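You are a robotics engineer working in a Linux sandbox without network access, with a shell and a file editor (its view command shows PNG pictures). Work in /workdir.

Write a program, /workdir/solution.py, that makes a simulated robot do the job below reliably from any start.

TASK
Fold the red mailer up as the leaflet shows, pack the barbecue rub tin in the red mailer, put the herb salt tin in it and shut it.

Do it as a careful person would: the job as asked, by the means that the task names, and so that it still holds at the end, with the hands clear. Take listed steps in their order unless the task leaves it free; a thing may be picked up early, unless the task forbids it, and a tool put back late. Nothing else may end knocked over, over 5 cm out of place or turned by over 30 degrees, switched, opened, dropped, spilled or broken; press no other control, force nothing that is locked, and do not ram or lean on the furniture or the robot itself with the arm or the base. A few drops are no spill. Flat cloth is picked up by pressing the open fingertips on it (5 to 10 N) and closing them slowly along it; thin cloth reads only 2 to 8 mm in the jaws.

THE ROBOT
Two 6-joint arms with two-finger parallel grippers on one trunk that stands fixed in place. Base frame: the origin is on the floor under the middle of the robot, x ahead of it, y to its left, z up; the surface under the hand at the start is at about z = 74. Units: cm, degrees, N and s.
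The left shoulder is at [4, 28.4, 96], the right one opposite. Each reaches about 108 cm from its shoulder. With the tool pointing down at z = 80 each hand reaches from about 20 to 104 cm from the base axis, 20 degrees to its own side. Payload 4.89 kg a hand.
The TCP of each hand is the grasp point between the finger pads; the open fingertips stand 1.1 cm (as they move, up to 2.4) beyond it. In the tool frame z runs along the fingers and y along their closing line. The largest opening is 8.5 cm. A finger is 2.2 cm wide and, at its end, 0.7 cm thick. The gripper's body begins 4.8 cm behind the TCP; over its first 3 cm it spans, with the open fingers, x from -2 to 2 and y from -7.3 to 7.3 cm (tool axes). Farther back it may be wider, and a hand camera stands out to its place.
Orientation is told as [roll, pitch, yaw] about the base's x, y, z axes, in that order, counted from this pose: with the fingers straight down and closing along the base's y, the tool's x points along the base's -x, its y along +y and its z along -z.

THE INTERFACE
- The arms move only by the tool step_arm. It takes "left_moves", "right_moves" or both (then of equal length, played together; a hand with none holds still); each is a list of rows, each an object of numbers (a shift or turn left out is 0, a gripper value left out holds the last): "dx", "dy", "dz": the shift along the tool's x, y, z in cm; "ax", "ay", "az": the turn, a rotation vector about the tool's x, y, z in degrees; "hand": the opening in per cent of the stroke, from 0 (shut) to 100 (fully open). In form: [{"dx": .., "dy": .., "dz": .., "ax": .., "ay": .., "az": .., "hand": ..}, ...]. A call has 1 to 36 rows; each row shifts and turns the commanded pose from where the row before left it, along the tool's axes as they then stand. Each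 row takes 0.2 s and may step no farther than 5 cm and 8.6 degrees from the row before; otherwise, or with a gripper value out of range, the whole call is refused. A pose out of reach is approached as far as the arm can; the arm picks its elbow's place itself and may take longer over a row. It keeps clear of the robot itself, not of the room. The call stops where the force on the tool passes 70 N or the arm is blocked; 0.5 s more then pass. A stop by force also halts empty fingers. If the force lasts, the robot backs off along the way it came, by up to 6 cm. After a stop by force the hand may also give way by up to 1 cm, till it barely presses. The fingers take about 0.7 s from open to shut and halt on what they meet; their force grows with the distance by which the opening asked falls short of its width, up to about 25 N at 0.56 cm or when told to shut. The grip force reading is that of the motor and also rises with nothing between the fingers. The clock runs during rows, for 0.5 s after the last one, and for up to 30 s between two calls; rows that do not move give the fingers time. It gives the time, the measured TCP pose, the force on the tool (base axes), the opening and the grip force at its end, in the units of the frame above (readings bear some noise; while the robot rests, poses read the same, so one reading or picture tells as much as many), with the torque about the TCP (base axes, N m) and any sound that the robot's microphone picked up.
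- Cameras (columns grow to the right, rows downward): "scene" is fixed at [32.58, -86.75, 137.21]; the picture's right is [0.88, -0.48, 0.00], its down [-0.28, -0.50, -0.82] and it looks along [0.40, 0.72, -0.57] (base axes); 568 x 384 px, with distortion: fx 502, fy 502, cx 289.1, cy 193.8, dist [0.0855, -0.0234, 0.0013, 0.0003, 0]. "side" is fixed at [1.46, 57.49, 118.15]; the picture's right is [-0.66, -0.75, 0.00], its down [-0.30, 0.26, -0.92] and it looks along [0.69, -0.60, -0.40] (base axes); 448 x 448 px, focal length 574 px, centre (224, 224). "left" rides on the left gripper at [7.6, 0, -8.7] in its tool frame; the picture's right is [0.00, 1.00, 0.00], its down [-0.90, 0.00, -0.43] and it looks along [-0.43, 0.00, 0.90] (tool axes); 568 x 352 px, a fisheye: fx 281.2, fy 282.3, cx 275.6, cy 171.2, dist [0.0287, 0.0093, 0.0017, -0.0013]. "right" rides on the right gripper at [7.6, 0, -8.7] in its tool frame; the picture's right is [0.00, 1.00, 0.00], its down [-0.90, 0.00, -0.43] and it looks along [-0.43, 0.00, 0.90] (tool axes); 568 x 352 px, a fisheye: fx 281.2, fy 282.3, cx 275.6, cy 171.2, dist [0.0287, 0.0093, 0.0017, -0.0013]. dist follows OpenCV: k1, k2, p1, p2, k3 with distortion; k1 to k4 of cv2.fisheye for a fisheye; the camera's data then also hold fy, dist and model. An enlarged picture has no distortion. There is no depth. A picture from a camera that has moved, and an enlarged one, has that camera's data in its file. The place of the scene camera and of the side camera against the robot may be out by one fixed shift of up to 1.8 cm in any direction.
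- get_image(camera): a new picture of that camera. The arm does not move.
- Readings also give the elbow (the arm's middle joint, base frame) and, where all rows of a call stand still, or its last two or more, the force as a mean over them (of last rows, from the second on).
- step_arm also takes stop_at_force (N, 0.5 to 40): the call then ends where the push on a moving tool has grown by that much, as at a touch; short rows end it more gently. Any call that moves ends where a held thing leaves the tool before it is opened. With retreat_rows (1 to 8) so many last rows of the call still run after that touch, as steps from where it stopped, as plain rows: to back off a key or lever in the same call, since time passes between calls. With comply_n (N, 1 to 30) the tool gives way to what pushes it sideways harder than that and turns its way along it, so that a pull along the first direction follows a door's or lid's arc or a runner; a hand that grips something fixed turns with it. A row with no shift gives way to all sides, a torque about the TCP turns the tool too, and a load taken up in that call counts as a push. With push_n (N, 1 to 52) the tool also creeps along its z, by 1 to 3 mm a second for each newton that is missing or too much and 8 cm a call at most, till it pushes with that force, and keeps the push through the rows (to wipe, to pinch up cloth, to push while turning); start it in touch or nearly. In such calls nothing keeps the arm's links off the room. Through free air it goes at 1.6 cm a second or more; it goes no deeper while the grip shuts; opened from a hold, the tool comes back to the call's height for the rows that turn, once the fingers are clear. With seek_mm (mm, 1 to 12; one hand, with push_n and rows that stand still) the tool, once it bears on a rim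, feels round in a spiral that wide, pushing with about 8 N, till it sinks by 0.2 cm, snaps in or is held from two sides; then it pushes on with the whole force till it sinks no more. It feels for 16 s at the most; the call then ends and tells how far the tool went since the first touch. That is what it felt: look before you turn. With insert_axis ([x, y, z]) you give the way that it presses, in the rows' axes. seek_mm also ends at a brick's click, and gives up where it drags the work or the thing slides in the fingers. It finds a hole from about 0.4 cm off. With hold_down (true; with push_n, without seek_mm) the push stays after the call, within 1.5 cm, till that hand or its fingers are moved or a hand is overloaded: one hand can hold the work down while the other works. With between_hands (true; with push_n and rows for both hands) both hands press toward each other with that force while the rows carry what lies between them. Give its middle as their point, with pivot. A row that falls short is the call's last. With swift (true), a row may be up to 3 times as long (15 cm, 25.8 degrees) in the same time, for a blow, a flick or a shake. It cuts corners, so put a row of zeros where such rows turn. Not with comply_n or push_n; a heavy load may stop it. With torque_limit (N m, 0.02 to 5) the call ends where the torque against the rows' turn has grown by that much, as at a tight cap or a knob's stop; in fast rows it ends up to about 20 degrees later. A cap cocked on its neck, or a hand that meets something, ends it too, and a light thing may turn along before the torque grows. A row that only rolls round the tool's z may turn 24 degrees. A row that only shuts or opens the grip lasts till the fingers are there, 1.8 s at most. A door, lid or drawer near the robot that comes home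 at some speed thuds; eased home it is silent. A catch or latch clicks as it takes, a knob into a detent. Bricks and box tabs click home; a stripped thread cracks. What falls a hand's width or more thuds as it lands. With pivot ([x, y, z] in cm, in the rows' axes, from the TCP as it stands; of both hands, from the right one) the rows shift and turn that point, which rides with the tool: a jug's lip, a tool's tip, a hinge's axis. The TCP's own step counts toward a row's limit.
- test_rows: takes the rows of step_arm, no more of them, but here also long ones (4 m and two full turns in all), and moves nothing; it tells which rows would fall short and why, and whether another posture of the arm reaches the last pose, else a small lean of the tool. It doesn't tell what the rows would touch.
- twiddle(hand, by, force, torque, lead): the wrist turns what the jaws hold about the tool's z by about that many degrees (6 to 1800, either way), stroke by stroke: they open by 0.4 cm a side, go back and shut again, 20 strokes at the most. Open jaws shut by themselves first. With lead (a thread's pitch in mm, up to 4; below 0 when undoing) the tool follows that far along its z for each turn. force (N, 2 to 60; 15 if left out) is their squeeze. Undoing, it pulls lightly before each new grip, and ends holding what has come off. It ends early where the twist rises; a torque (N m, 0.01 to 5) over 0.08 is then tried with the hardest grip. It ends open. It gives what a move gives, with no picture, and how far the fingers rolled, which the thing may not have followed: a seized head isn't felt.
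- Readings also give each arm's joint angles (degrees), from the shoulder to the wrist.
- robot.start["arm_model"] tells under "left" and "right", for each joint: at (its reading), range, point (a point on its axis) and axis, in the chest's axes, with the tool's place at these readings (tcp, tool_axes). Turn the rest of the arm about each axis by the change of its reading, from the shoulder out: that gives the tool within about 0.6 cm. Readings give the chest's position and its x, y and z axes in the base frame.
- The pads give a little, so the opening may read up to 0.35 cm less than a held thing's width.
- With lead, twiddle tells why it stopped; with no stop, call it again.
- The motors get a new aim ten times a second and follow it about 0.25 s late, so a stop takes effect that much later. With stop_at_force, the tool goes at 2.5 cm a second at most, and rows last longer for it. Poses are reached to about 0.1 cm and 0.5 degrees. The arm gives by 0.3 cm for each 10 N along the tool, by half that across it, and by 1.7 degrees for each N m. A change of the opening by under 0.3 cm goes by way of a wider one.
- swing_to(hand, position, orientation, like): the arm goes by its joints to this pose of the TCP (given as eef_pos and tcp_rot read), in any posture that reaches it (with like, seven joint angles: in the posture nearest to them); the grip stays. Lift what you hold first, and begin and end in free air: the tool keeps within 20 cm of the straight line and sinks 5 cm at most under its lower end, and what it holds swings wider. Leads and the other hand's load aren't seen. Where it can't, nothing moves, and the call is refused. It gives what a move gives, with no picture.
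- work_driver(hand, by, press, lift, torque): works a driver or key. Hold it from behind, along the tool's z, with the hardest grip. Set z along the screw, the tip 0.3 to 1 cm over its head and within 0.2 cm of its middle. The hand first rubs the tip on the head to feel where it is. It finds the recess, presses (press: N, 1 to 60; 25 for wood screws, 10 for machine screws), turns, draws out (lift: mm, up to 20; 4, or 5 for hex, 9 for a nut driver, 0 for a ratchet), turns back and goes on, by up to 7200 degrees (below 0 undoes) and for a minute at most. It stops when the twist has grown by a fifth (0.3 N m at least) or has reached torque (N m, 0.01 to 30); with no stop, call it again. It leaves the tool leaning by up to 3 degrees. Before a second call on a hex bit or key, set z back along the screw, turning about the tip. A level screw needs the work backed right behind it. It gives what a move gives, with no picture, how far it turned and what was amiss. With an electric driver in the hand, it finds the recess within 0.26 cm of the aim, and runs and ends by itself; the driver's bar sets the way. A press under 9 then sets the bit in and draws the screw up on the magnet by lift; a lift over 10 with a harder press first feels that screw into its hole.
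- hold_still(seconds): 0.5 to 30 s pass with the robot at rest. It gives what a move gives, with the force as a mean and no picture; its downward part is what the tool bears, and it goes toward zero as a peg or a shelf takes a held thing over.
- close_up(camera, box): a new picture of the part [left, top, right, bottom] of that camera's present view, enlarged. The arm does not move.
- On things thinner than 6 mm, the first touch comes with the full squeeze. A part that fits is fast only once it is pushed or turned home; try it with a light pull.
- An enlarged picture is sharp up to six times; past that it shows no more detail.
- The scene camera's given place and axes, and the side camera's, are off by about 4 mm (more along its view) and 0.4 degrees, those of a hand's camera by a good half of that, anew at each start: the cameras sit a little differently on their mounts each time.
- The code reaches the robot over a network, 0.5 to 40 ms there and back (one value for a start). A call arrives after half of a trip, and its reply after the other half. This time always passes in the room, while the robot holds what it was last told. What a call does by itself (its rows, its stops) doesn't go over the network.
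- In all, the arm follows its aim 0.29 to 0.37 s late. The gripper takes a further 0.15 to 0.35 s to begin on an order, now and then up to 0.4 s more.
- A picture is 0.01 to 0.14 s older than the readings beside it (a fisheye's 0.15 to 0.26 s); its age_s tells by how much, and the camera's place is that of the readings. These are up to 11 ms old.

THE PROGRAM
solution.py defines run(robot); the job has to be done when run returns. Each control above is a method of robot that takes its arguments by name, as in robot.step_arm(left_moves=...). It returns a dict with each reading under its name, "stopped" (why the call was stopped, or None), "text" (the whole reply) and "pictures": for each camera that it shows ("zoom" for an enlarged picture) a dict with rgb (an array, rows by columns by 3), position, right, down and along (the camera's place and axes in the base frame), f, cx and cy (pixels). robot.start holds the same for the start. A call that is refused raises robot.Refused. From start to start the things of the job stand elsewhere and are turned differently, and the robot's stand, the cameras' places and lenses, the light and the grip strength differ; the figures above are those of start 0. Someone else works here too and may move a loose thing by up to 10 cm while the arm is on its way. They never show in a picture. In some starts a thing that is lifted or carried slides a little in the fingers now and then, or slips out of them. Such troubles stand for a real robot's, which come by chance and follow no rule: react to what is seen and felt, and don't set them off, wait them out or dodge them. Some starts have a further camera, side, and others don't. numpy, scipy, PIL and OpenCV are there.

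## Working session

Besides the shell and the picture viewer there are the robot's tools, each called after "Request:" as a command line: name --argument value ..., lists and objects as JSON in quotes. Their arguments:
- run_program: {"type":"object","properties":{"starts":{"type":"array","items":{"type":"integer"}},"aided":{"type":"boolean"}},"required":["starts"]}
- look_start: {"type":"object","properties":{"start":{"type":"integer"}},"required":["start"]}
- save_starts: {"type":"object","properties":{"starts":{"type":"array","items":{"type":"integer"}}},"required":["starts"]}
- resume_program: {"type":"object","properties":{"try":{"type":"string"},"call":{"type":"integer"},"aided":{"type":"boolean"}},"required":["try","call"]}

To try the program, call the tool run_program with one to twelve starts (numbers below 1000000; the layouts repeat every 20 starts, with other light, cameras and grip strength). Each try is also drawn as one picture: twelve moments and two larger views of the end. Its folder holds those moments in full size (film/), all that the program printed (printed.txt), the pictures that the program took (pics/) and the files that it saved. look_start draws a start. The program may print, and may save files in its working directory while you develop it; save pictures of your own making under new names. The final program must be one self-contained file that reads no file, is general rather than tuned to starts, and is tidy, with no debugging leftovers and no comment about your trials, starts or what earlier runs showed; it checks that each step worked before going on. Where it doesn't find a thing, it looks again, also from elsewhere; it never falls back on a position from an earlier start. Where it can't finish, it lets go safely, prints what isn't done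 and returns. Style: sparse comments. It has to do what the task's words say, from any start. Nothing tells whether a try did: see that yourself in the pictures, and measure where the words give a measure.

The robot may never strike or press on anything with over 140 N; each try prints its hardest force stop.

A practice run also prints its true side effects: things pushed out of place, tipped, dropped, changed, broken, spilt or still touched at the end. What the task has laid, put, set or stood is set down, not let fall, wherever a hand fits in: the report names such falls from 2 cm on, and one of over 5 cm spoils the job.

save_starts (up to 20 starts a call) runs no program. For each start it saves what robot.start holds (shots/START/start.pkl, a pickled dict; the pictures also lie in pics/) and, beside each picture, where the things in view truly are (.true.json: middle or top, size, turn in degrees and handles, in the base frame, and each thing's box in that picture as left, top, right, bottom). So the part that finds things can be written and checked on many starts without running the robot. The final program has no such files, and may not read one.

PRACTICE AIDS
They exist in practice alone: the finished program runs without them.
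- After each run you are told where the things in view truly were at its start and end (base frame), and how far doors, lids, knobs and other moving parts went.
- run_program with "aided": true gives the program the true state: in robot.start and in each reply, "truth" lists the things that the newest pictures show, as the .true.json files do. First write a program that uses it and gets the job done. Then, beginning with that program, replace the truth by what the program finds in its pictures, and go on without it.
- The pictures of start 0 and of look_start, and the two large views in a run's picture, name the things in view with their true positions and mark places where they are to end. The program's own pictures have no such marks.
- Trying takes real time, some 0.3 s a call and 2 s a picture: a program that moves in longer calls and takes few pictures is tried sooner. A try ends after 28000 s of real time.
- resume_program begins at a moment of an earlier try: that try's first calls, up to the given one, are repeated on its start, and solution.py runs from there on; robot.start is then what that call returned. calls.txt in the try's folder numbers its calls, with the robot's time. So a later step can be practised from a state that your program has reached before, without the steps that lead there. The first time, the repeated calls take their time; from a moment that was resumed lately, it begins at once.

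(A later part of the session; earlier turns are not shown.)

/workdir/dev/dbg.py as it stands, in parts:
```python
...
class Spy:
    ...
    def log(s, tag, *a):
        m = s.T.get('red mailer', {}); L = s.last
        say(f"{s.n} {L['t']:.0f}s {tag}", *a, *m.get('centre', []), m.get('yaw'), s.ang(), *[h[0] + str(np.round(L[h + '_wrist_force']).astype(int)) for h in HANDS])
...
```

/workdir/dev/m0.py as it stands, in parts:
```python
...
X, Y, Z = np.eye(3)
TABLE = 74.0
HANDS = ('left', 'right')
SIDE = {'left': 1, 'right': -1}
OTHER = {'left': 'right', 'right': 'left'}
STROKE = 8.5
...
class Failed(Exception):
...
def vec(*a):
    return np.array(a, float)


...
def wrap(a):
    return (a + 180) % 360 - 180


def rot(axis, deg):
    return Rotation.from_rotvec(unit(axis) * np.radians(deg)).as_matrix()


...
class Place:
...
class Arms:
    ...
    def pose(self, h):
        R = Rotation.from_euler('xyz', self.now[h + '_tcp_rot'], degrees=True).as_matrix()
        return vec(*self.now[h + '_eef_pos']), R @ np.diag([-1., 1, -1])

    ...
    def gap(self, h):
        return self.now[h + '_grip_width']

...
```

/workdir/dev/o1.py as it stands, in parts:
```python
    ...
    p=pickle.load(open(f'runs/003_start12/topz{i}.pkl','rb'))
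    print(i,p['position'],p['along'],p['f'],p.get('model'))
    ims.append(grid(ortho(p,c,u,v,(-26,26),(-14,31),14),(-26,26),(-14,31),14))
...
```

View /workdir/pics/m.png

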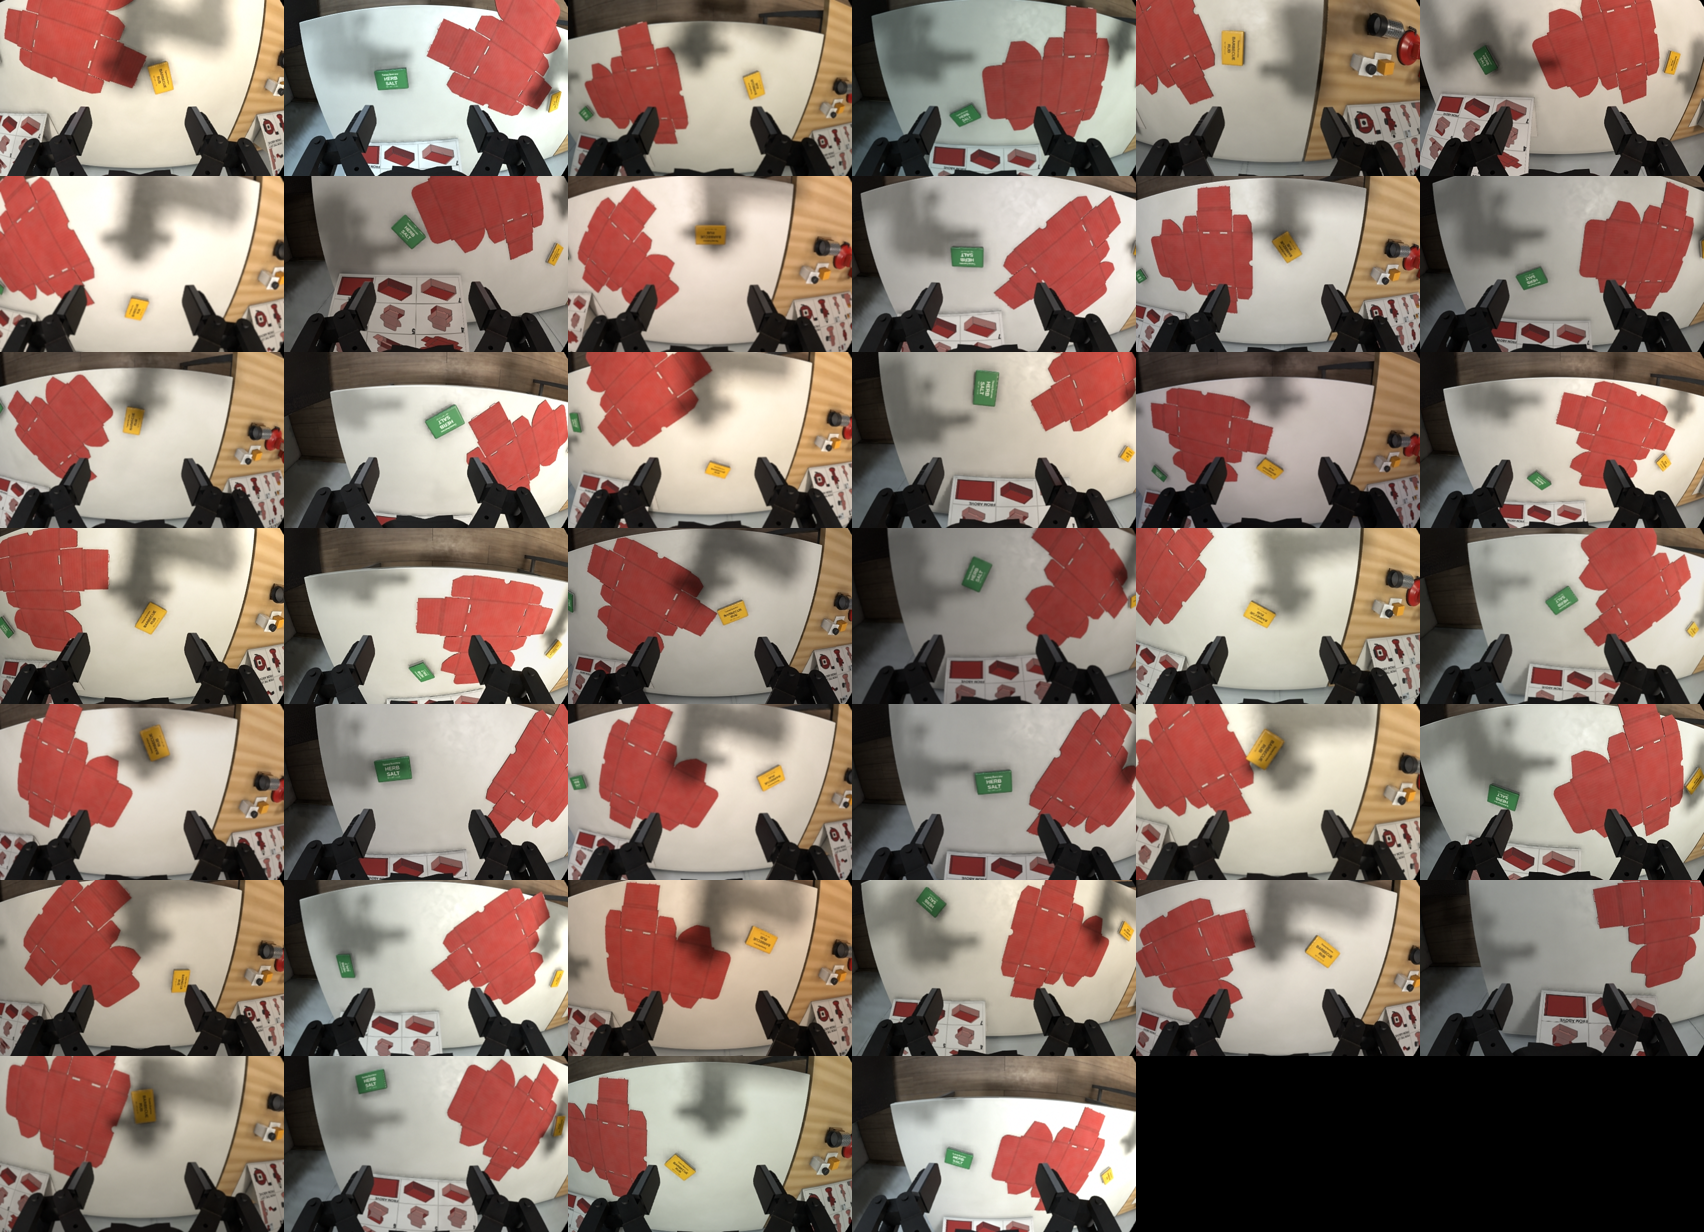

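```bash
cd /workdir && cat runs/*/log.txt runs/*/printed.txt 2>/dev/null | grep -E '^\s+[!*]' | sed -E 's/[0-9]+(\.[0-9]+)?/N/g' | cut -c1-150 | sort | uniq -c | sort -rn | head -20; cut -c1-170 runs/028_start5/log.txt | head -60; python3 - <<'E'
import json,glob
zs=set(); names=set()
for n in range(20):
    for f in glob.glob(f'shots/{n}/pics/*.true.json'):
        for t in json.load(open(f))['things']:
            names.add(t['name'])
            if t['name']=='red mailer': zs.add(t['centre'][2])
print(zs,names)
E
```

```text
     16   * N he arm can: row N (row N: the arm would meet the other arm; short by N cm and N degrees) right_eef_pos: [N, N,
     14   * N he arm can: row N (row N: the arm would meet the other arm; short by N cm and N degrees) right joints allow a turn a
     10   * N he arm can: row N (row N: the arm would meet the other arm; short by N cm and N degrees) right_eef_pos: [N, N, 
      8   * N n: row N (row N: joint N at its end (N is at the shoulder); short by N cm and N degrees) right joints allow a turn a
      7   ! N stopped in row N (right hand): the held thing left the tool; the commanded pose is now the measured one
      6   * N  N, N], [N, N, N], [-N, N, N]] heard: click, click
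      4   ! N stopped in row N (right hand): the force on the tool passed its limit at N N (the readings are from after the stop) (hand on the other arm); the
      3   * N he arm can: row N (row N: the arm would meet the other arm; short by N cm and N degrees) right_eef_pos: [N, N
      3   * N  row N (row N: joint N at its end (N is at the shoulder); short by N cm and N degrees) right joints allow a turn a
      3   ! N stopped in row N (right hand): the force on the tool changed by as much as was asked; the commanded pose now lies on the row's line, as far alon
      3   ! N stopped in row N (left hand): the force on the tool passed its limit at N N (the readings are from after the stop); the commanded pose is now th
      3   ! N stopped in row N (left hand): the force on the tool changed by as much as was asked; the commanded pose now lies on the row's line, as far along
      2   * N  arm can: row N (row N: the arm would meet the other arm; short by N cm and N degrees) right joints allow a turn a
      1   * N he arm can: row N (row N: the arm would meet the other arm; short by N cm and N degrees) left joints allow a turn ab
      1   * N arm can: row N (row N: the arm would meet the robot's body; short by N cm and N degrees) right joints allow a turn a
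      1   * N .N], [N, N, N], [-N, -N, N]] heard: click, click
      1   * N .N], [N, N, -N], [-N, N, N]] heard: click, click
      1   * N  row N (row N: joint N at its end (N is at the shoulder); short by N cm and N degrees) left joints allow a turn ab
      1   * N  arm can: row N (row N: the arm would meet the other arm; short by N cm and N degrees) left joints allow a turn ab
      1   * N  [[N, N, N], [N, N, N], [N, N, N]] heard: thud
3 7s drag [59.  6. 74.] 180 61.4 6.5 74.2 179.0  l[3 2 9] r[3 1 9]
7 12s drag [59.  6. 74.] 180 59.2 5.9 74.2 179.0  l[4 1 9] r[4 0 8]
15 26s  arc -0.07 0.03 59.2 5.8 74.1 179.0 fw=11 l[1 1 0] r[-5 -5 26]
20 33s  arc -0.13 0.02 59.2 5.8 74.1 179.0 fw=56 l[ 0  4 -1] r[-5 -4 26]
25 41s  arc -0.56 0.13 59.2 5.8 74.1 179.0 fw=60 l[ 0  4 -2] r[-5 -3 26]
30 48s  arc -0.66 0.13 59.2 5.8 74.1 179.0 fw=60 l[ 0  4 -2] r[-5 -3 26]
35 56s  arc -0.60 -0.03 59.2 5.8 74.1 179.0 fw=57 l[ 0  3 -1] r[-5 -3 25]
38 72s dwell 59.2 5.8 74.1 179.0 fw=153 lfe=-52 rfe=-52 l[1 7 5] r[-2 -6 24]
39 73s front 59.2 5.8 74.1 179.0 fw=90 lfe=-27 rfe=-27 l[0 0 0] r[-2 -6 25]
47 87s  arc -0.05 0.04 59.3 5.9 74.2 179.0 fw=90 lfe=-27 rfe=-27 tf=49 l[-4  5 24] r[ 0 -8  3]
52 97s under 59.3 5.9 74.2 179.0 fw=90 lfe=-27 rfe=-27 tf=22 l[-1  0 15] r[0 0 0]
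53 98s pinch 0.28 59.3 5.8 74.2 179.0 fw=89 lfe=-27 l=2 rfe=-27 tf=37 l[-4  0 16] r[0 2 0]
54 100s taut 59.3 5.8 74.8 179.0 bw=31 fw=96 lfe=-27 low=2 l=16 rfe=-27 tf=10 l[-1  0 15] r[-2 -6  2]
55 102s taut 59.3 5.8 74.3 179.0 bw=98 fw=91 lfe=-27 l=8 rfe=-27 tf=-20 l[-1 -1 15] r[ 1 -2  1]
59 113s free 59.3 5.8 74.2 179.0 bw=49 fw=89 lfe=-27 l=3 rfe=-27 tf=3 l[-1 -1 15] r[-1  0  0]
60 116s slide 59.3 5.8 74.1 179.0 bw=61 fw=86 lfe=-27 l=2 rfe=-27 tf=3 l[-3  0 16] r[0 0 0]
61 119s over 59.4 6.1 74.1 179.0 bw=141 fw=86 lbe=-12 lfe=-27 l=-45 rbe=-12 rfe=-27 tf=2 l[-3  4 14] r[ -2 -14  12]
62 128s dwell 59.4 6.1 74.1 179.0 bw=143 fw=86 lbe=-18 lfe=-27 l=-47 rbe=-18 rfe=-27 tf=2 l[-2  5 15] r[  0 -10  10]
64 134s back 59.4 6.1 74.1 179.0 bw=79 fw=86 lbe=-5 lfe=-27 l=-24 rbe=-5 rfe=-27 tf=2 l[0 0 0] r[0 0 0]
66 140s pinch 0.28 59.4 6.3 74.2 179.0 bw=78 fw=89 lbe=-5 lfe=-27 l=-24 rbe=-5 rfe=-27 tf=2 l[0 0 0] r[1 0 0]
69 146s turned [58.  0. 74.] 57.8 0.0 74.1 -90.0 bw=77 fw=90 lbe=-5 lfe=-27 l=-24 rbe=-5 rfe=-27 tf=2 l[0 0 1] r[ 0 -1  0]
75 159s  ear0 0.29 57.8 0.0 74.2 -90.0 bw=77 fw=90 lbe=-5 lfe=-27 l=-24 rfe=-27 tf=2 l[-3  2 15] r[-1 -3  0]
76 162s  ear1 57.8 0.0 74.2 -90.0 bw=88 fw=90 lbe=-5 lfe=-27 l=-24 rbe=80 rfe=-27 tf=2 l[-2  2 15] r[ 0 -2  0]
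77 164s  ear1 57.8 0.0 74.1 -90.0 bw=87 fw=90 lbe=-5 lfe=-27 l=-23 rbe=130 rfe=-27 tf=2 l[-2  1 14] r[0 0 2]
78 166s  ear1 57.8 -0.1 74.1 -90.0 bw=88 fw=90 lbe=-5 lfe=-27 l=-27 rbe=152 rfe=-27 tf=2 l[ 1 -2 15] r[0 2 2]
82 178s ear 57.9 0.0 74.1 -90.0 bw=79 fw=90 lbe=-5 lfe=-27 l=-27 rbe=90 rfe=-27 tf=2 l[ 0 -1 14] r[0 0 0]
84 185s  ear0 0.3 57.9 0.0 74.2 -90.0 bw=79 fw=88 lbe=-5 lfe=-27 l=-27 rbe=90 tf=2 l[ 0 -2 15] r[ 1 -1  0]
85 188s  ear1 57.9 0.0 74.1 -90.0 bw=79 fw=88 lbe=-5 lfe=-27 l=-27 rbe=90 rfe=80 tf=2 l[ 0 -2 15] r[ 1 -2  0]
86 190s  ear1 57.9 0.0 74.2 -90.0 bw=79 fw=88 lbe=-5 lfe=-27 l=-27 rbe=90 rfe=130 tf=2 l[-1  0 15] r[-1 -3  0]
87 191s  ear1 57.9 0.0 74.2 -90.0 bw=79 fw=88 lbe=-5 lfe=-27 l=-27 rbe=90 rfe=152 tf=2 l[-2  0 14] r[ 0 -4  0]
91 203s ear 57.8 0.0 74.1 -90.0 bw=79 fw=88 lbe=-5 lfe=-27 l=-26 rbe=90 rfe=90 tf=2 l[-1  0 16] r[ 0 -1  0]
96 214s  ear0 0.26 57.8 0.0 74.2 -90.0 bw=79 fw=88 lfe=-27 l=-26 rbe=90 rfe=90 tf=2 l[ 1  0 -1] r[-3 -1 16]
97 217s  ear1 57.9 0.0 74.2 -90.0 bw=88 fw=88 lbe=80 lfe=-27 l=-26 rbe=90 rfe=90 tf=2 l[ 2  1 -1] r[-2  1 16]
98 219s  ear1 57.8 0.0 74.1 -90.0 bw=88 fw=88 lbe=130 lfe=-27 l=-24 rbe=90 rfe=90 tf=2 l[1 0 0] r[-3  1 16]
99 220s  ear1 57.8 0.0 74.1 -90.0 bw=87 fw=88 lbe=152 lfe=-27 l=-27 rbe=90 rfe=90 tf=2 l[-2  0  2] r[-2  1 15]
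103 233s ear 57.9 0.0 74.1 -90.0 bw=79 fw=88 lbe=90 lfe=-27 l=-27 rbe=90 rfe=90 tf=2 l[0 0 0] r[-1  1 15]
105 239s  ear0 0.26 57.9 0.0 74.1 -90.0 bw=79 fw=88 lbe=90 l=-27 rbe=90 rfe=90 tf=2 l[0 0 0] r[-2  0 16]
106 242s  ear1 57.8 0.0 74.1 -90.0 bw=79 fw=88 lbe=90 lfe=80 l=-27 rbe=90 rfe=90 tf=2 l[1 1 2] r[-2  1 16]
107 244s  ear1 57.9 0.0 74.2 -90.0 bw=79 fw=88 lbe=90 lfe=130 l=-27 rbe=90 rfe=90 tf=2 l[ 0 -2  0] r[ 0  1 15]
108 245s  ear1 57.9 0.0 74.2 -90.0 bw=79 fw=87 lbe=90 lfe=152 l=-27 rbe=90 rfe=90 tf=2 l[ 2 -1 -1] r[-1  1 15]
112 257s ear 57.8 0.0 74.1 -90.0 bw=79 fw=88 lbe=90 lfe=90 l=-26 rbe=90 rfe=90 tf=2 l[0 0 0] r[-1  0 15]
115 264s ear 0.29 57.9 -0.1 74.2 -90.0 bw=78 fw=88 lbe=90 lfe=90 l=-26 rbe=90 rfe=90 tf=2 l[0 0 0] r[0 0 0]
116 266s upright 57.9 0.0 74.2 -90.0 bw=91 fw=88 lbe=90 lfe=90 l=-26 rbe=90 rfe=90 tf=2 l[-1  0  1] r[ 0  0 -1]
117 267s tilt 57.8 -0.1 75.3 -90.0 bw=91 fw=88 lbe=90 lfe=90 l=-26 rbe=90 rfe=90 row=4 tf=2 l[0 0 0] r[0 0 0]
119 269s under 57.9 0.0 74.4 -90.0 bw=91 fw=88 lbe=90 lfe=90 liw=7 low=15 lwt=8 l=-26 rbe=90 rfe=90 tf=2 l[ 1  0 -1] r[ 0 -1  0]
120 272s raise 57.8 -0.2 74.2 -90.0 bw=91 fw=88 lbe=90 lfe=90 liw=12 low=90 lwt=30 l=-26 rbe=91 rfe=90 tf=2 l[0 3 0] r[ 1 -3  0]
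122 276s s2 57.7 -0.2 74.2 -89.0 bw=91 fw=88 lbe=90 lfe=90 liw=15 low=90 lwt=100 l=-26 rbe=91 rfe=90 tf=2 l[1 0 3] r[0 0 0]
123 278s s3 57.7 0.0 74.2 -90.0 bw=91 fw=88 lbe=90 lfe=90 liw=39 low=90 lwt=99 l=-26 rbe=90 rfe=90 tf=2 l[ 0 -3  1] r[-1  3  0]
124 280s s4 58.1 0.1 74.2 -91.0 bw=91 fw=88 lbe=90 lfe=90 liw=52 low=90 lwt=99 l=-26 rbe=88 rfe=90 tf=2 l[ 0 -2  0] r[0 2 0]
125 283s pinch 1.58 58.1 0.2 74.2 -92.0 bw=91 fw=88 lbe=90 lfe=90 liw=96 low=90 lwt=75 l=-26 rbe=88 rfe=90 tf=2 l[-1 -2  3] r[0 2 0]
126 284s press 1.54 77.44261758321785 58.1 0.2 74.2 -92.0 bw=91 fw=88 lbe=90 lfe=90 liw=96 low=90 lwt=74 l=-26 rbe=88 rfe=90 tf=2 l[-1 -2 16] r[2 1 0]
127 285s press 1.54 77.42799089939042 58.1 0.2 74.2 -92.0 bw=91 fw=88 lbe=90 lfe=90 liw=98 low=90 lwt=74 l=-26 rbe=88 rfe=90 tf=2 l[ 0 -2 26] r[1 1 0]
128 287s press 1.32 76.5388589127768 58.1 0.2 74.2 -92.0 bw=91 fw=88 lbe=90 lfe=90 liw=106 low=90 lwt=69 l=-26 rbe=88 rfe=90 tf=2 l[ 1 -2 34] r[1 1 0]
129 289s press 1.3 76.4868266889092 58.1 0.2 74.2 -92.0 bw=91 fw=88 lbe=90 lfe=90 liw=107 low=90 lwt=69 l=-26 rbe=88 rfe=90 tf=2 l[ 3  0 44] r[ 2  2 -2]
131 293s rolled 58.1 0.2 74.2 -92.0 bw=91 fw=88 lbe=90 lfe=90 liw=108 low=90 lwt=70 l=-26 rbe=88 rfe=90 tf=2 l[0 0 0] r[0 0 0]
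{74.1} {'red mailer right front ear', 'red mailer tuck flap', 'red mailer left front ear', 'red mailer right lid wing', 'pusher', 'red mailer left back ear', 'red mailer front wall', 'herb salt tin', 'red mailer back wall', 'red mailer left wall top', 'red mailer', 'red mailer left lid wing', 'red mailer right outer wall', 'red mailer left inner wall', 'red mailer right inner wall', 'red mailer right back ear', 'red mailer lid', 'red mailer inside', 'mailer leaflet', 'barbecue rub tin', 'red mailer left outer wall', 'red mailer right wall top'}
```

```bash
cd /workdir && cat > dev/v.py <<'E'


def mirrored(half):
    return half + [(-u, v) for u, v in half[::-1]]


def net():
    """The blank's panels as name: (parent, hinge point, outward direction, outline), in cm as it lies flat."""
    panels = {
        'base': (None, None, None, mirrored([(10.33, -5.66), (10.33, 5.66)])),
        'front': ('base', -5.66 * Y, -Y, mirrored([(0, -10.9), (.75, -11.2), (1.05, -11.95), (10, -11.95), (10, -5.66)])),
        'back': ('base', 5.66 * Y, Y, mirrored([(10, 5.66), (10, 11.94)])),
        'lid': ('back', 11.94 * Y, Y, mirrored([(9.19, 11.94), (9.19, 22.6), (8.62, 22.91)])),
        'tuck': ('lid', 22.91 * Y, Y, mirrored([(8.62, 22.91), (8.62, 26.5), (8.1, 27.9), (6.7, 28.5)]))}
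    ear = [(10, 5.9), (14.7, 5.9), (15.1, 6.3), (15.1, 10.15), (12.7, 11.5), (10, 11.75)]
    wing = [(9.19, 12.1), (11, 12.8), (12, 13.5), (13, 14.6), (14, 15.9), (14.5, 17), (14.5, 20.3), (9.19, 22.1)]
    strip = lambda a, va, b, vb: [(a, -va), (b, -vb), (b, vb), (a, va)]
    for s in (-1, 1):
        for name, parent, outline in (
                ('front ear', 'front', [(u, -v) for u, v in ear]), ('back ear', 'back', ear), ('wing', 'lid', wing),
                ('outer', 'base', strip(10.33, 5.75, 16.63, 5.65)), ('top', ('outer', s), strip(16.63, 5.65, 17.31, 5.25)),
                ('inner', ('top', s), strip(17.31, 5.25, 23.5, 5))):
            panels[name, s] = parent, s * outline[0][0] * X, s * X, [(s * u, v) for u, v in outline]
    return panels


def faces(outline):
    """Both faces of a panel, with points close enough together for a fisheye."""
    ring = [p for a, b in zip(outline, outline[1:] + outline[:1])
            for p in np.linspace(a, b, int(np.hypot(*np.subtract(a, b)) / 3) + 1, endpoint=False)]
    return np.array([[(u, v, z) for u, v in ring] for z in (-CARD / 2, CARD / 2)])


PANELS = net()
FACES = {name: faces(panel[3]) for name, panel in PANELS.items()}


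class Mailer(Place):
    def __init__(self, xy, yaw, angle=None):
        super().__init__(xy, yaw)
        self.angle = dict.fromkeys(PANELS, 0.) if angle is None else dict(angle)

    def changed(self, free, by):
        other = Mailer(self.c[:2] + by[:2], self.yaw + by[2], self.angle)
        for name, turn in zip(free, by[3:]):
            other.angle[name] += turn
        return other

    def polygons(self):
        frames = {'base': (self.R, self(0, 0, CARD / 2))}
        for name, (parent, hinge, out, _) in PANELS.items():
            if parent:
                R, t = frames[parent]
                bent = R @ cv2.Rodrigues(vec(out[1], -out[0], 0) * np.radians(self.angle[name]))[0]
                frames[name] = bent, t + (R - bent) @ hinge
        return [face for name, (R, t) in frames.items() for face in FACES[name] @ R.T + t]


class View:
    """A hand camera's picture, sorted by colour."""

    def __init__(self, picture):
        self.picture = picture
        rgb = np.asarray(picture['rgb']).astype(np.float32)
        high, low = rgb.max(2), rgb.min(2)
        greyish = low > .7 * high
        white = np.median(rgb[greyish & (high >= np.percentile(high[greyish], 70))], axis=0) if greyish.any() else vec(200, 200, 200)
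        r, g, b = np.moveaxis(cv2.GaussianBlur(rgb, (0, 0), .7) / white, 2, 0).astype(np.float32) + .02
        redness = (r - g - np.maximum(g - b, 0)) / r
        self.red = np.clip((redness - .2) / .2, 0, 1) * (r > .12)
        self.pale = (1 - self.red) * (g > .42) * (np.minimum(r, b) > .72 * g)
        self.yellow = ((g - b) > .45 * r) & (r > g) & (g > .5 * r) & (r > .2)
        self.green = (g > 1.3 * r) & (g > 1.1 * b) & (g > .13)
        self.evidence = self.red - self.pale

    def project(self, points):
        p = self.picture
        x, y, z = np.moveaxis((points - p['position']) @ np.column_stack([p['right'], p['down'], p['along']]), -1, 0)
        r = np.hypot(x, y) + 1e-9
        theta = np.minimum(np.arctan2(r, z), 1.5)
        scale = theta * np.polyval([*p['dist'][::-1], 1], theta ** 2) / r
        return np.stack([p['f'] * x * scale + p['cx'], p['fy'] * y * scale + p['cy']], -1)

    def sample(self, image, points):
        at = self.project(points).astype(np.float32)
        return cv2.remap(image.astype(np.float32), at[..., 0], at[..., 1], cv2.INTER_LINEAR)

    def silhouette(self, polygons):
        mask = np.zeros(self.red.shape, np.uint8)
        pixels = np.round(16 * self.project(np.concatenate(polygons))).astype(np.int32)
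        for ring in np.split(pixels, np.cumsum([len(p) for p in polygons[:-1]])):
            cv2.fillPoly(mask, [ring], 1, shift=4)
        return mask

    def score(self, polygons):
        return float(np.vdot(self.silhouette(polygons).astype(np.float32), self.evidence))


def fit(views, box, free=(), reach=1., finest=.06):
    """Pattern search for the place and the free angles whose silhouette best covers the red."""
    scale = np.r_[1, 1, 3, [10] * len(free)]

    def score(x):
        polygons = box.changed(free, x * scale).polygons()
        return sum(view.score(polygons) for view in views) - 4 * x[3:] @ x[3:]

    def explore(x, best):
        for move in np.eye(len(x)) * reach:
            for trial in (x + move, x - move):
                value = score(trial)
                if value > best:
                    x, best = trial, value
                    break
        return x, best

    x = np.zeros(len(scale))
    best = score(x)
    while reach >= finest:
        ahead, value = explore(x, best)
        if value <= best:
            reach /= 2
        while value > best:
            leap, x, best = 2 * ahead - x, ahead, value
            ahead, value = explore(leap, score(leap))
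    return box.changed(free, x * scale), best


def misfit(views, box):
    """The share of the silhouette that shows bare table, or whose surroundings show red."""
    polygons, wrong, right = box.polygons(), 0, 1
    for view in views:
        mask = view.silhouette(polygons)
        core, rim, halo = cv2.erode(mask, np.ones((5, 5))), cv2.dilate(mask, np.ones((5, 5))), cv2.dilate(mask, np.ones((41, 41)))
        wrong += (view.pale * core).sum() + (view.red * (halo - rim)).sum()
        right += (view.red * mask).sum()
    return (wrong + 100) / right


def grid(x, y, z, cell):
    xs, ys = np.meshgrid(np.arange(*x, cell), np.arange(*y, cell), indexing='ij')
    return np.stack([xs, ys, np.full_like(xs, TABLE + z, float)], -1)


def blobs(mask):
    """The connected parts of a mask, largest first."""
    n, labels, stats, _ = cv2.connectedComponentsWithStats(mask.astype(np.uint8))
    return [labels == k + 1 for k in np.argsort(-stats[1:, cv2.CC_STAT_AREA])[:6]]


def find_blank(views):
    points = grid((20, 110), (-60, 60), 0, 1.)
    red = sum(view.sample(view.evidence, points) for view in views) > .5
    found = blobs(cv2.morphologyEx(red.astype(np.uint8), cv2.MORPH_OPEN, np.ones((5, 5))))
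    if not found:
        raise Failed('the mailer is not in sight')
    middle = points[found[0]].mean(0)
    guesses = [Mailer(middle - 6.5 * rot(Z, yaw) @ Y, yaw) for yaw in range(0, 360, 30)]
    box = max((fit(views, guess, reach=4, finest=2) for guess in guesses), key=lambda result: result[1])[0]
    return fit(views, box, reach=2)[0]


def find_table(views):
    """The table's near edge and its two ends."""
    points = grid((15, 90), (-90, 90), 0, .5)
    seen = sum(view.sample(np.ones_like(view.red), points) for view in views)
    top = sum(view.sample(view.red + view.pale, points) for view in views)

    def rise(top, seen):
        share = top / (seen + 1e-6)
        step = np.convolve(share, np.r_[np.ones(6), -np.ones(6)], 'valid')
        return 6 + np.argmax(step * (np.minimum(seen[:-11], seen[11:]) > 5))
    near = rise(top[:, 110:250].sum(1), seen[:, 110:250].sum(1))
    top, seen = top[near + 4:near + 40].sum(0), seen[near + 4:near + 40].sum(0)
    right, left = rise(top[:120], seen[:120]), -1 - rise(top[:-121:-1], seen[:-121:-1])
    return points[near, 0, 0], points[0, right, 1], points[0, left, 1]


def find_tin(views, colour, floor=0.):
    """The tin's place, with u along its length, from the view that shows it most like a whole lid."""
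    points, found = grid((20, 105), (-70, 70), floor + TIN[2], .2), []
    for view in views:
        mask = view.sample(getattr(view, colour), points) > .5
        for blob in blobs(cv2.morphologyEx(mask.astype(np.uint8), cv2.MORPH_CLOSE, np.ones((5, 5)))):
            centre, size, yaw = cv2.minAreaRect(points[blob][:, :2].astype(np.float32))
            error = abs(max(size) - TIN[0]) + abs(min(size) - TIN[1])
            if error < 3.5 and blob.sum() * .04 > .55 * size[0] * size[1]:
                found.append((error + np.linalg.norm(view.picture['position'][:2] - centre) / 40, Place(centre, yaw + 90 * (size[0] < size[1]))))
    return min(found, key=lambda f: f[0])[1] if found else None
E
python3 - <<'E'
s=open('/workdir/dev/m0.py').read()
if 'CARD' not in s:
    s=s.replace("TABLE = 74.0\n","TABLE = 74.0\nCARD = .28\nTIN = (8.4, 5.4, 1.9)\n")
open('/workdir/dev/m0.py','w').write(s)
E
cat > dev/t1.py <<'E'
import pickle, json, glob, time, sys
exec(open('dev/m0.py').read()+open('dev/v.py').read())
E=[46,46,32,36,52,45,52,46,46,46,42,44,46,40,40,39.5,36,34,35,52]
for n in range(20):
    s=pickle.load(open(f'shots/{n}/start.pkl','rb'))
    T={}
    for f in glob.glob(f'shots/{n}/pics/*.true.json'):
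        for t in json.load(open(f))['things']: T[t['name']]=t
    t0=time.time()
    V=[View(s['pictures'][h]) for h in HANDS]
    b=find_blank(V); m=T['red mailer']; t1=time.time()-t0
    out='%2d %.1fs d %5.2f %5.2f %5.1f mis %.3f'%(n,t1,b.c[0]-m['centre'][0],b.c[1]-m['centre'][1],wrap(b.yaw-m['yaw']),misfit(V,b))
    for v in V:
        q=fit([v],b)[0]; out+=' | %5.2f %5.2f'%(q.c[0]-m['centre'][0],q.c[1]-m['centre'][1])
    for c,k in (('yellow','barbecue rub tin'),('green','herb salt tin')):
        p=find_tin(V,c)
        out+=' | none' if p is None else ' | %5.2f %5.2f %4.0f'%(p.c[0]-T[k]['centre'][0],p.c[1]-T[k]['centre'][1],wrap(2*(p.yaw-T[k]['yaw']))/2)
    print(out,E[n],*find_table(V))
E
python3 dev/t1.py
```

```text
 0 2.0s d -0.11 -0.33   0.1 mis 0.007 | -0.04 -0.21 | -0.11 -0.33 |  0.02 -0.17    0 | -0.29 -0.10   -0 46 47.0 -63.0 71.5
 1 1.7s d -0.05 -0.55  -0.4 mis 0.006 |  0.07 -0.49 | -0.05 -0.55 | -0.27 -0.50   -1 | -0.42 -0.40    0 46 46.5 -68.0 53.0
 2 1.9s d -0.23 -0.28   0.1 mis 0.007 | -0.48 -0.53 | -0.17 -0.15 | -0.10 -0.40    6 | -0.09  0.06    0 32 62.5 -68.0 53.5
 3 2.0s d -0.11 -0.81   0.2 mis 0.010 |  0.14 -1.06 | -0.36 -0.25 |  0.14 -0.42    2 | -0.21 -0.08   -0 36 36.5 -68.0 69.5
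 4 1.9s d  0.31 -0.46   0.3 mis 0.006 |  0.31 -0.46 |  0.31 -0.46 | -0.00 -0.40    0 | -0.16 -0.25   -1 52 52.0 -63.0 58.0
 5 1.6s d -0.18  0.06  -0.8 mis 0.006 |  0.14  0.06 | -0.43  0.06 | -0.02  0.12   -1 | -0.75 -0.04    0 45 46.5 -62.5 59.0
 6 1.7s d  0.09 -0.28  -0.5 mis 0.014 |  0.03 -0.22 |  0.28 -0.28 | -0.14 -0.29   -0 | -0.07 -0.14   -0 52 51.5 -72.0 48.0
 7 1.5s d -0.18  0.10   0.2 mis 0.009 | -0.24  0.10 | -0.18  0.10 | -0.50  0.15    1 | -0.11 -0.07   -0 46 42.0 -57.5 62.0
 8 1.8s d  0.06 -0.18   0.5 mis 0.008 |  0.06 -0.31 |  0.18 -0.18 | -0.51 -0.33    1 | -0.34 -0.04    1 46 46.5 -58.0 63.0
 9 1.7s d -0.24 -0.17   0.4 mis 0.007 | -0.43 -0.23 | -0.05 -0.10 | -0.52 -0.15    0 | -0.24 -0.21    0 46 46.5 -68.0 72.5
10 1.2s d -0.17 -0.05   0.1 mis 0.007 | -0.17  0.01 |  0.02  0.01 | -0.08  0.18   -0 | -0.07 -0.06   -0 42 41.5 -72.5 49.0
11 1.5s d  0.10 -0.08  -0.8 mis 0.006 |  0.29 -0.08 | -0.27  0.05 |  0.15  0.08    1 | -0.32 -0.11    1 44 46.5 -53.0 68.5
12 1.6s d -0.18  0.10   0.2 mis 0.007 | -0.37 -0.15 |  0.07  0.29 | -0.28 -0.08    1 | -0.26 -0.02   -1 46 46.0 -57.5 35.5
13 1.5s d  0.17  0.29   0.1 mis 0.006 |  0.11  0.16 |  0.05  0.41 |  0.21  0.25   -0 |  0.04  0.03    0 40 41.5 -58.0 79.0
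14 1.4s d -0.27 -0.15  -0.1 mis 0.006 | -0.27 -0.15 | -0.21 -0.15 | -0.41 -0.48    3 | -0.37  0.13   -0 40 41.5 -58.0 63.5
15 1.5s d -0.14  0.10   0.2 mis 0.007 | -0.20  0.23 | -0.07 -0.02 | -0.70  0.10   -1 | -0.20 -0.10   -1 39.5 41.5 -53.0 68.5
16 1.4s d  0.25  0.12  -0.6 mis 0.007 |  0.37  0.30 |  0.12 -0.07 |  0.21  0.36    0 |  0.25 -0.05    0 36 37.0 -67.5 54.5
17 2.0s d -0.11  0.15  -0.2 mis 0.007 | -0.05  0.08 | -0.24  0.15 | -0.10  0.14    0 | none 34 36.5 -62.5 75.5
18 1.6s d  0.03 -0.20  -0.5 mis 0.009 | -0.35 -0.02 |  0.28 -0.33 | -0.14  0.01    0 |  0.19 -0.43   -1 35 36.5 -68.5 73.0
19 1.5s d  0.15 -0.24   0.0 mis 0.006 |  0.02 -0.42 |  0.33 -0.11 | -0.13 -0.13   -0 | -0.07 -0.31   -0 52 51.5 -63.5 58.5
```

```bash
cd /workdir && cat > dev/t2.py <<'E'
import pickle, json, glob, time, sys
from PIL import Image
exec(open('dev/m0.py').read()+open('dev/v.py').read())
class R0: pass
ims=[]
for n,h in ((3,'left'),(1,'left'),(13,'left'),(0,'right')):
    s=pickle.load(open(f'shots/{n}/start.pkl','rb')); r=R0(); r.start=s; a=Arms(r); p,R=a.pose(h)
    v=View(s['pictures'][h]); K=5
    im=cv2.resize(np.asarray(v.picture['rgb']),None,fx=K,fy=K,interpolation=cv2.INTER_CUBIC)
    im=(255*(im/255.)**.6).astype(np.uint8)
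    for sd in (-1,1):
        for x in (-1.1,1.1):
            for y in (4.26,4.96):
                for z in (1.1,-2.6):
                    q=(v.project(p+R@vec(x,sd*y,z))+.5)*K-.5; cv2.circle(im,(int(q[0]),int(q[1])),3,(0,255,0),-1)
    ims.append(np.hstack([im[195*K:315*K,110*K:210*K],im[195*K:315*K,345*K:445*K]]))
Image.fromarray(np.vstack([np.hstack(ims[:2]),np.hstack(ims[2:])])).resize((1500,900)).save('pics/m.png')
for n in range(20):
    T={}
    for f in glob.glob(f'shots/{n}/pics/*.true.json'):
        for t in json.load(open(f))['things']: T[t['name']]=t
    t=T['mailer leaflet']; print(n,{k:v for k,v in t.items() if k not in('name','box')})
E
python3 dev/t2.py | cut -c1-200
```

```text
Traceback (most recent call last):
  File "/workdir/dev/t2.py", line 22, in <module>
    t=T['mailer leaflet']; print(n,{k:v for k,v in t.items() if k not in('name','box')})
      ~^^^^^^^^^^^^^^^^^^
KeyError: 'mailer leaflet'
```

View /workdir/pics/m.png

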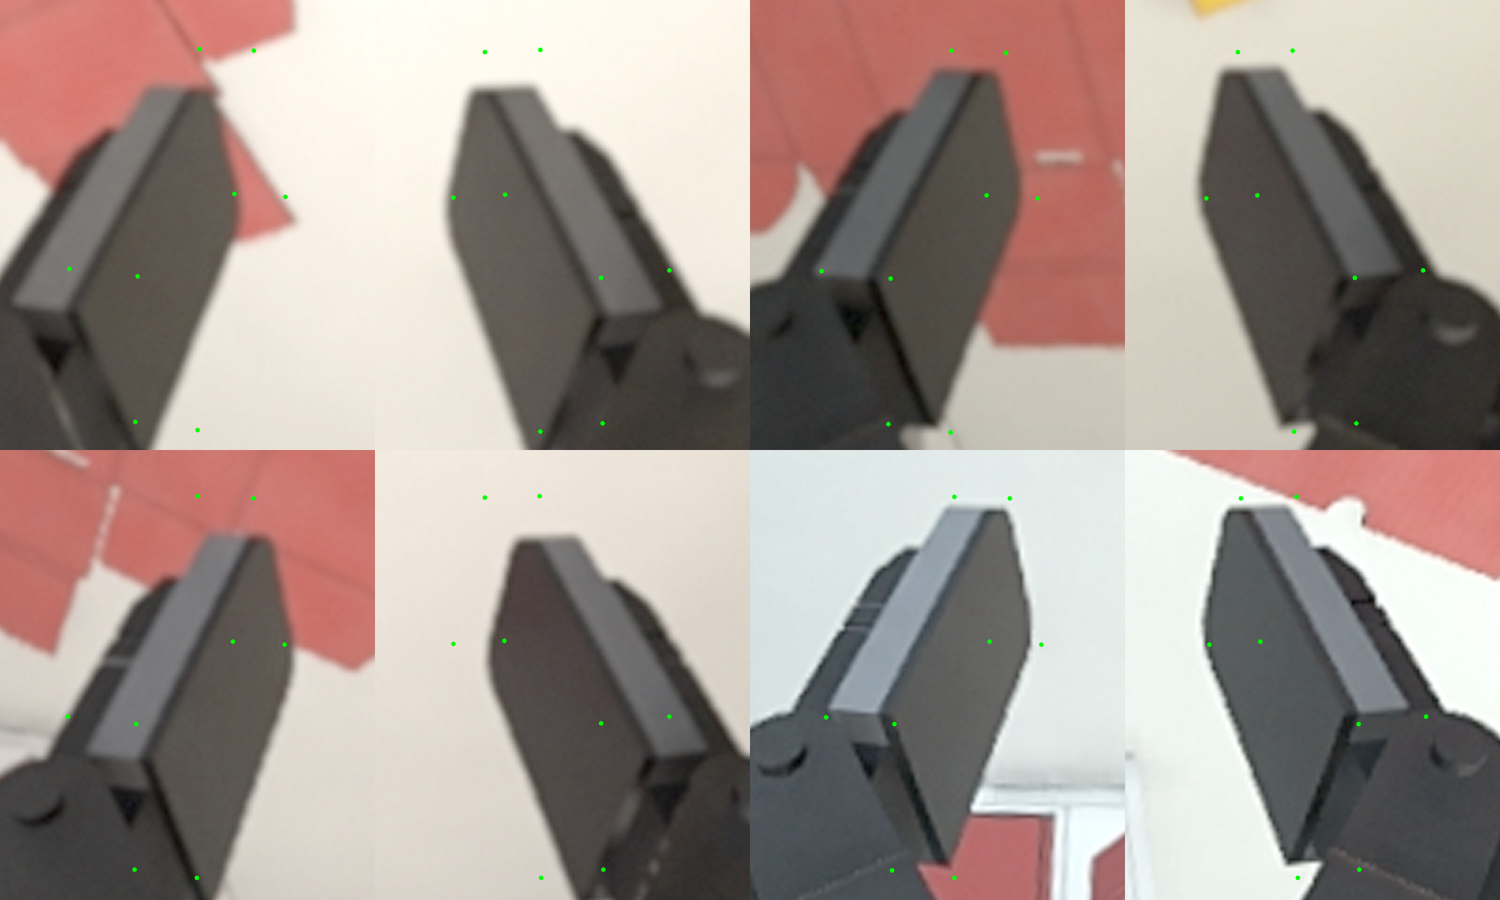

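```bash
cd /workdir && cat > dev/t3.py <<'E'
import pickle, json, glob, time, sys
exec(open('dev/m0.py').read()+open('dev/v.py').read())
class R0: pass
def mount_error(view, p, R, gap, zt=1.1, th=.7, w=1.1):
    t, y = np.linspace(0, 1, 8)[:, None], gap / 2
    edges = ((vec(.8, y, zt), vec(-.8, y, zt), Z * 1.5), (vec(-w, y, .6), vec(-w, y, -1), -X), (vec(w, y + .15, zt), vec(w, y + .6, zt), Z * 1.5), (vec(w, y + th, .9), vec(w, y + th, .2), Y))
    sides = np.array([[(a + t * (b - a) + k * .07 * out) * (1, s, 1) for a, b, out in edges for s in (-1, 1)] for k in (1, -1)]).reshape(2, -1, 3)
    light = np.log(cv2.GaussianBlur(np.asarray(view.picture['rgb']).max(2).astype(np.float32), (0, 0), .7) + 60)
    best = np.zeros(3)
    for cell, n in ((.08, 11), (.015, 7)):
        shifts = best + cell * np.mgrid[-n:n + 1, -n:n + 1, -n:n + 1].reshape(3, -1).T
        outside, inside = (view.sample(light, p + (side - shifts[:, None]) @ R.T) for side in sides)
        sc = (outside - inside).mean(1)
        best = shifts[np.argmax(sc)]
    return best, sc.max()
rows=[]
for n in range(20):
    s=pickle.load(open(f'shots/{n}/start.pkl','rb')); r=R0(); r.start=s; a=Arms(r)
    T={}
    for f in glob.glob(f'shots/{n}/pics/*.true.json'):
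        for t in json.load(open(f))['things']: T[t['name']]=t
    m=T['red mailer']
    for h in HANDS:
        p,R=a.pose(h); v=View(dict(s['pictures'][h])); d,sc=mount_error(v,p,R,a.gap(h))
        b0=Mailer(m['centre'],m['yaw']); e0=fit([v],b0,finest=.03)[0].c-b0.c
        v.picture['position']=v.picture['position']+R@d
        e1=fit([v],b0,finest=.03)[0].c-b0.c
        rows.append(np.r_[d,sc,e0[:2],e1[:2]])
        print(n,h,np.round(rows[-1],2))
rows=np.array(rows); print(rows.mean(0).round(2)); print(rows.std(0).round(2)); print(rows[::2].mean(0).round(2),rows[1::2].mean(0).round(2))
E
python3 dev/t3.py
```

```text
0 left [-0.02 -0.02  0.24  0.4  -0.06 -0.25 -0.12 -0.12]
0 right [ 0.1   0.11 -0.06  0.39 -0.12 -0.25 -0.25 -0.12]
1 left [ 0.16  0.16  0.08  0.35  0.06 -0.47 -0.19 -0.28]
1 right [-0.04  0.3   0.28  0.31 -0.16 -0.5  -0.16 -0.19]
2 left [-0.22  0.08  0.62  0.32 -0.38 -0.44 -0.41 -0.03]
2 right [ 0.06  0.    0.15  0.35 -0.12 -0.22 -0.25 -0.12]
3 left [ 0.02  0.35  0.68  0.35  0.06 -1.   -0.19 -0.34]
3 right [-0.11  0.02  0.15  0.31 -0.31 -0.34 -0.25 -0.25]
4 left [ 0.4   0.38  0.06  0.33  0.31 -0.5  -0.06 -0.03]
4 right [ 0.12  0.19  0.13  0.34  0.25 -0.38  0.12 -0.28]
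5 left [ 0.26 -0.16  0.16  0.37  0.12  0.25 -0.19 -0.06]
5 right [-0.42  0.06  0.35  0.32 -0.38  0.06 -0.03  0.  ]
6 left [ 0.18  0.22 -0.05  0.35 -0.09 -0.31 -0.12  0.  ]
6 right [ 0.37 -0.08 -0.38  0.31  0.31 -0.31 -0.06 -0.19]
7 left [-0.1  -0.16  0.3   0.41 -0.22  0.16 -0.28  0.06]
7 right [ 0.12 -0.03 -0.01  0.36 -0.19  0.12 -0.28  0.  ]
8 left [-0.03  0.18  0.06  0.36 -0.03 -0.53  0.   -0.31]
8 right [ 0.3   0.05  0.12  0.39  0.28 -0.06 -0.09 -0.09]
9 left [-0.24  0.03  0.37  0.42 -0.41 -0.22 -0.19 -0.03]
9 right [-0.05  0.1   0.42  0.39 -0.03 -0.12 -0.12 -0.12]
10 left [-0.06 -0.08  0.68  0.36 -0.12  0.   -0.16  0.25]
10 right [ 0.19  0.    0.06  0.25  0.   -0.03 -0.19 -0.03]
11 left [ 0.3   0.02  0.19  0.42  0.28 -0.12  0.    0.03]
11 right [ 0.   -0.08  0.22  0.33 -0.25  0.06 -0.31 -0.06]
12 left [-0.04  0.1   0.32  0.35 -0.56 -0.06 -0.41  0.06]
12 right [-0.1   0.06  0.26  0.38  0.03  0.34 -0.12  0.25]
13 left [ 0.15 -0.28  0.52  0.34  0.09  0.16 -0.03  0.03]
13 right [ 0.16 -0.13  0.58  0.28  0.06  0.44 -0.16 -0.06]
14 left [ 0.05 -0.11  0.15  0.34 -0.25 -0.19 -0.31 -0.22]
14 right [-0.1  -0.06  0.18  0.37 -0.34 -0.09 -0.22 -0.19]
15 left [ 0.03 -0.11 -0.1   0.34 -0.31  0.19  0.    0.  ]
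15 right [ 0.08  0.1   0.38  0.39  0.    0.   -0.25  0.  ]
16 left [ 0.34 -0.32  0.5   0.36  0.44  0.25  0.03  0.22]
16 right [ 0.4   0.1   0.08  0.38  0.19 -0.06 -0.16  0.  ]
17 left [ 0.28 -0.21  0.28  0.37  0.    0.16 -0.34  0.03]
17 right [ 0.03 -0.04 -0.24  0.28 -0.22  0.09 -0.22  0.19]
18 left [ 0.18 -0.06 -0.05  0.27 -0.38  0.   -0.44 -0.19]
18 right [ 0.32  0.21  0.42  0.35  0.22 -0.31 -0.09 -0.28]
19 left [ 0.15 -0.03  0.46  0.44  0.   -0.53 -0.12 -0.12]
19 right [-0.03  0.13  0.52  0.31  0.25 -0.09  0.   -0.09]
[ 0.08  0.02  0.23  0.35 -0.05 -0.13 -0.17 -0.07]
[0.18 0.15 0.24 0.04 0.24 0.29 0.13 0.15]
[ 0.09 -0.    0.27  0.36 -0.07 -0.17 -0.18 -0.05] [ 0.07  0.05  0.18  0.34 -0.03 -0.08 -0.15 -0.08]
```

```bash
cd /workdir && python3 - <<'E'
s=open('dev/v.py').read()
s=s.replace('''def fit(views, box''','''def mount_error(view, p, R, gap):
    """How far the camera sits from its given place (tool axes), from where it sees the open fingertips."""
    y, t = gap / 2, np.linspace(0, 1, 8)[:, None]
    edges = ((vec(.7, y, .87), vec(-.9, y, .87), 1.5 * Z), (vec(-1.18, y, .4), vec(-1.18, y, -1.2), -X),
             (vec(1, y + .15, .87), vec(1, y + .6, .87), 1.5 * Z), (vec(1, y + .7, .7), vec(1, y + .7, 0), Y))
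    sides = [np.concatenate([(a + t * (b - a) + k * out) * (1, s, 1) for a, b, out in edges for s in (-1, 1)]) for k in (.07, -.07)]
    light = np.log(cv2.GaussianBlur(np.asarray(view.picture['rgb']).max(2).astype(np.float32), (0, 0), .7) + 60)
    best = np.zeros(3)
    for cell, n in ((.08, 11), (.015, 7)):
        shifts = best + cell * np.mgrid[-n:n + 1, -n:n + 1, -n:n + 1].reshape(3, -1).T
        outside, inside = (view.sample(light, p + (side - shifts[:, None]) @ R.T) for side in sides)
        best = shifts[np.argmax((outside - inside).mean(1))]
    return best


def fit(views, box''')
open('dev/v.py','w').write(s)
s=open('dev/t3.py').read()
i,j=s.index('def mount_error'),s.index('rows=[]')
s=s[:i]+s[j:]
s=s.replace("d,sc=mount_error(v,p,R,a.gap(h))","d=mount_error(v,p,R,a.gap(h)); sc=0").replace("        print(n,h,np.round(rows[-1],2))\n","")
s+='''
E=[46.5,46.5,31.5,36.5,51.5,46.5,51.5,46.5,46.5,46.5,41.5,46.5,46.5,41.5,41.5,41.5,36.5,36.5,36.5,51.5]
for n in range(20):
    T={}
    for f in glob.glob(f'shots/{n}/pics/*.true.json'):
        for t in json.load(open(f))['things']: T[t['name']]=t
    t=T.get('mailer leaflet')
    if t: print(n,E[n],{k:v for k,v in t.items() if k not in('name','box')})
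'''
open('dev/t3.py','w').write(s)
E
python3 dev/t3.py | cut -c1-200
```

```text
[-0.02  0.02  0.    0.   -0.05 -0.13 -0.01 -0.08]
[0.18 0.16 0.24 0.   0.24 0.29 0.13 0.17]
[-0.01 -0.    0.05  0.   -0.07 -0.17 -0.04 -0.14] [-0.03  0.05 -0.04  0.   -0.03 -0.08  0.01 -0.01]
3 36.5 {'centre': [93.4, -41.6, 87.3], 'size': [42.0, 19.3, 26.5], 'yaw': -90.0, 'tilt': 0, 'foot_top_z': [74.0, 100.5]}
7 46.5 {'centre': [105.1, -17.3, 87.3], 'size': [42.0, 19.3, 26.5], 'yaw': -93.0, 'tilt': 0, 'foot_top_z': [74.0, 100.5]}
17 36.5 {'centre': [95.9, -24.1, 87.3], 'size': [42.0, 19.3, 26.5], 'yaw': -96.0, 'tilt': 0, 'foot_top_z': [74.0, 100.5]}
```

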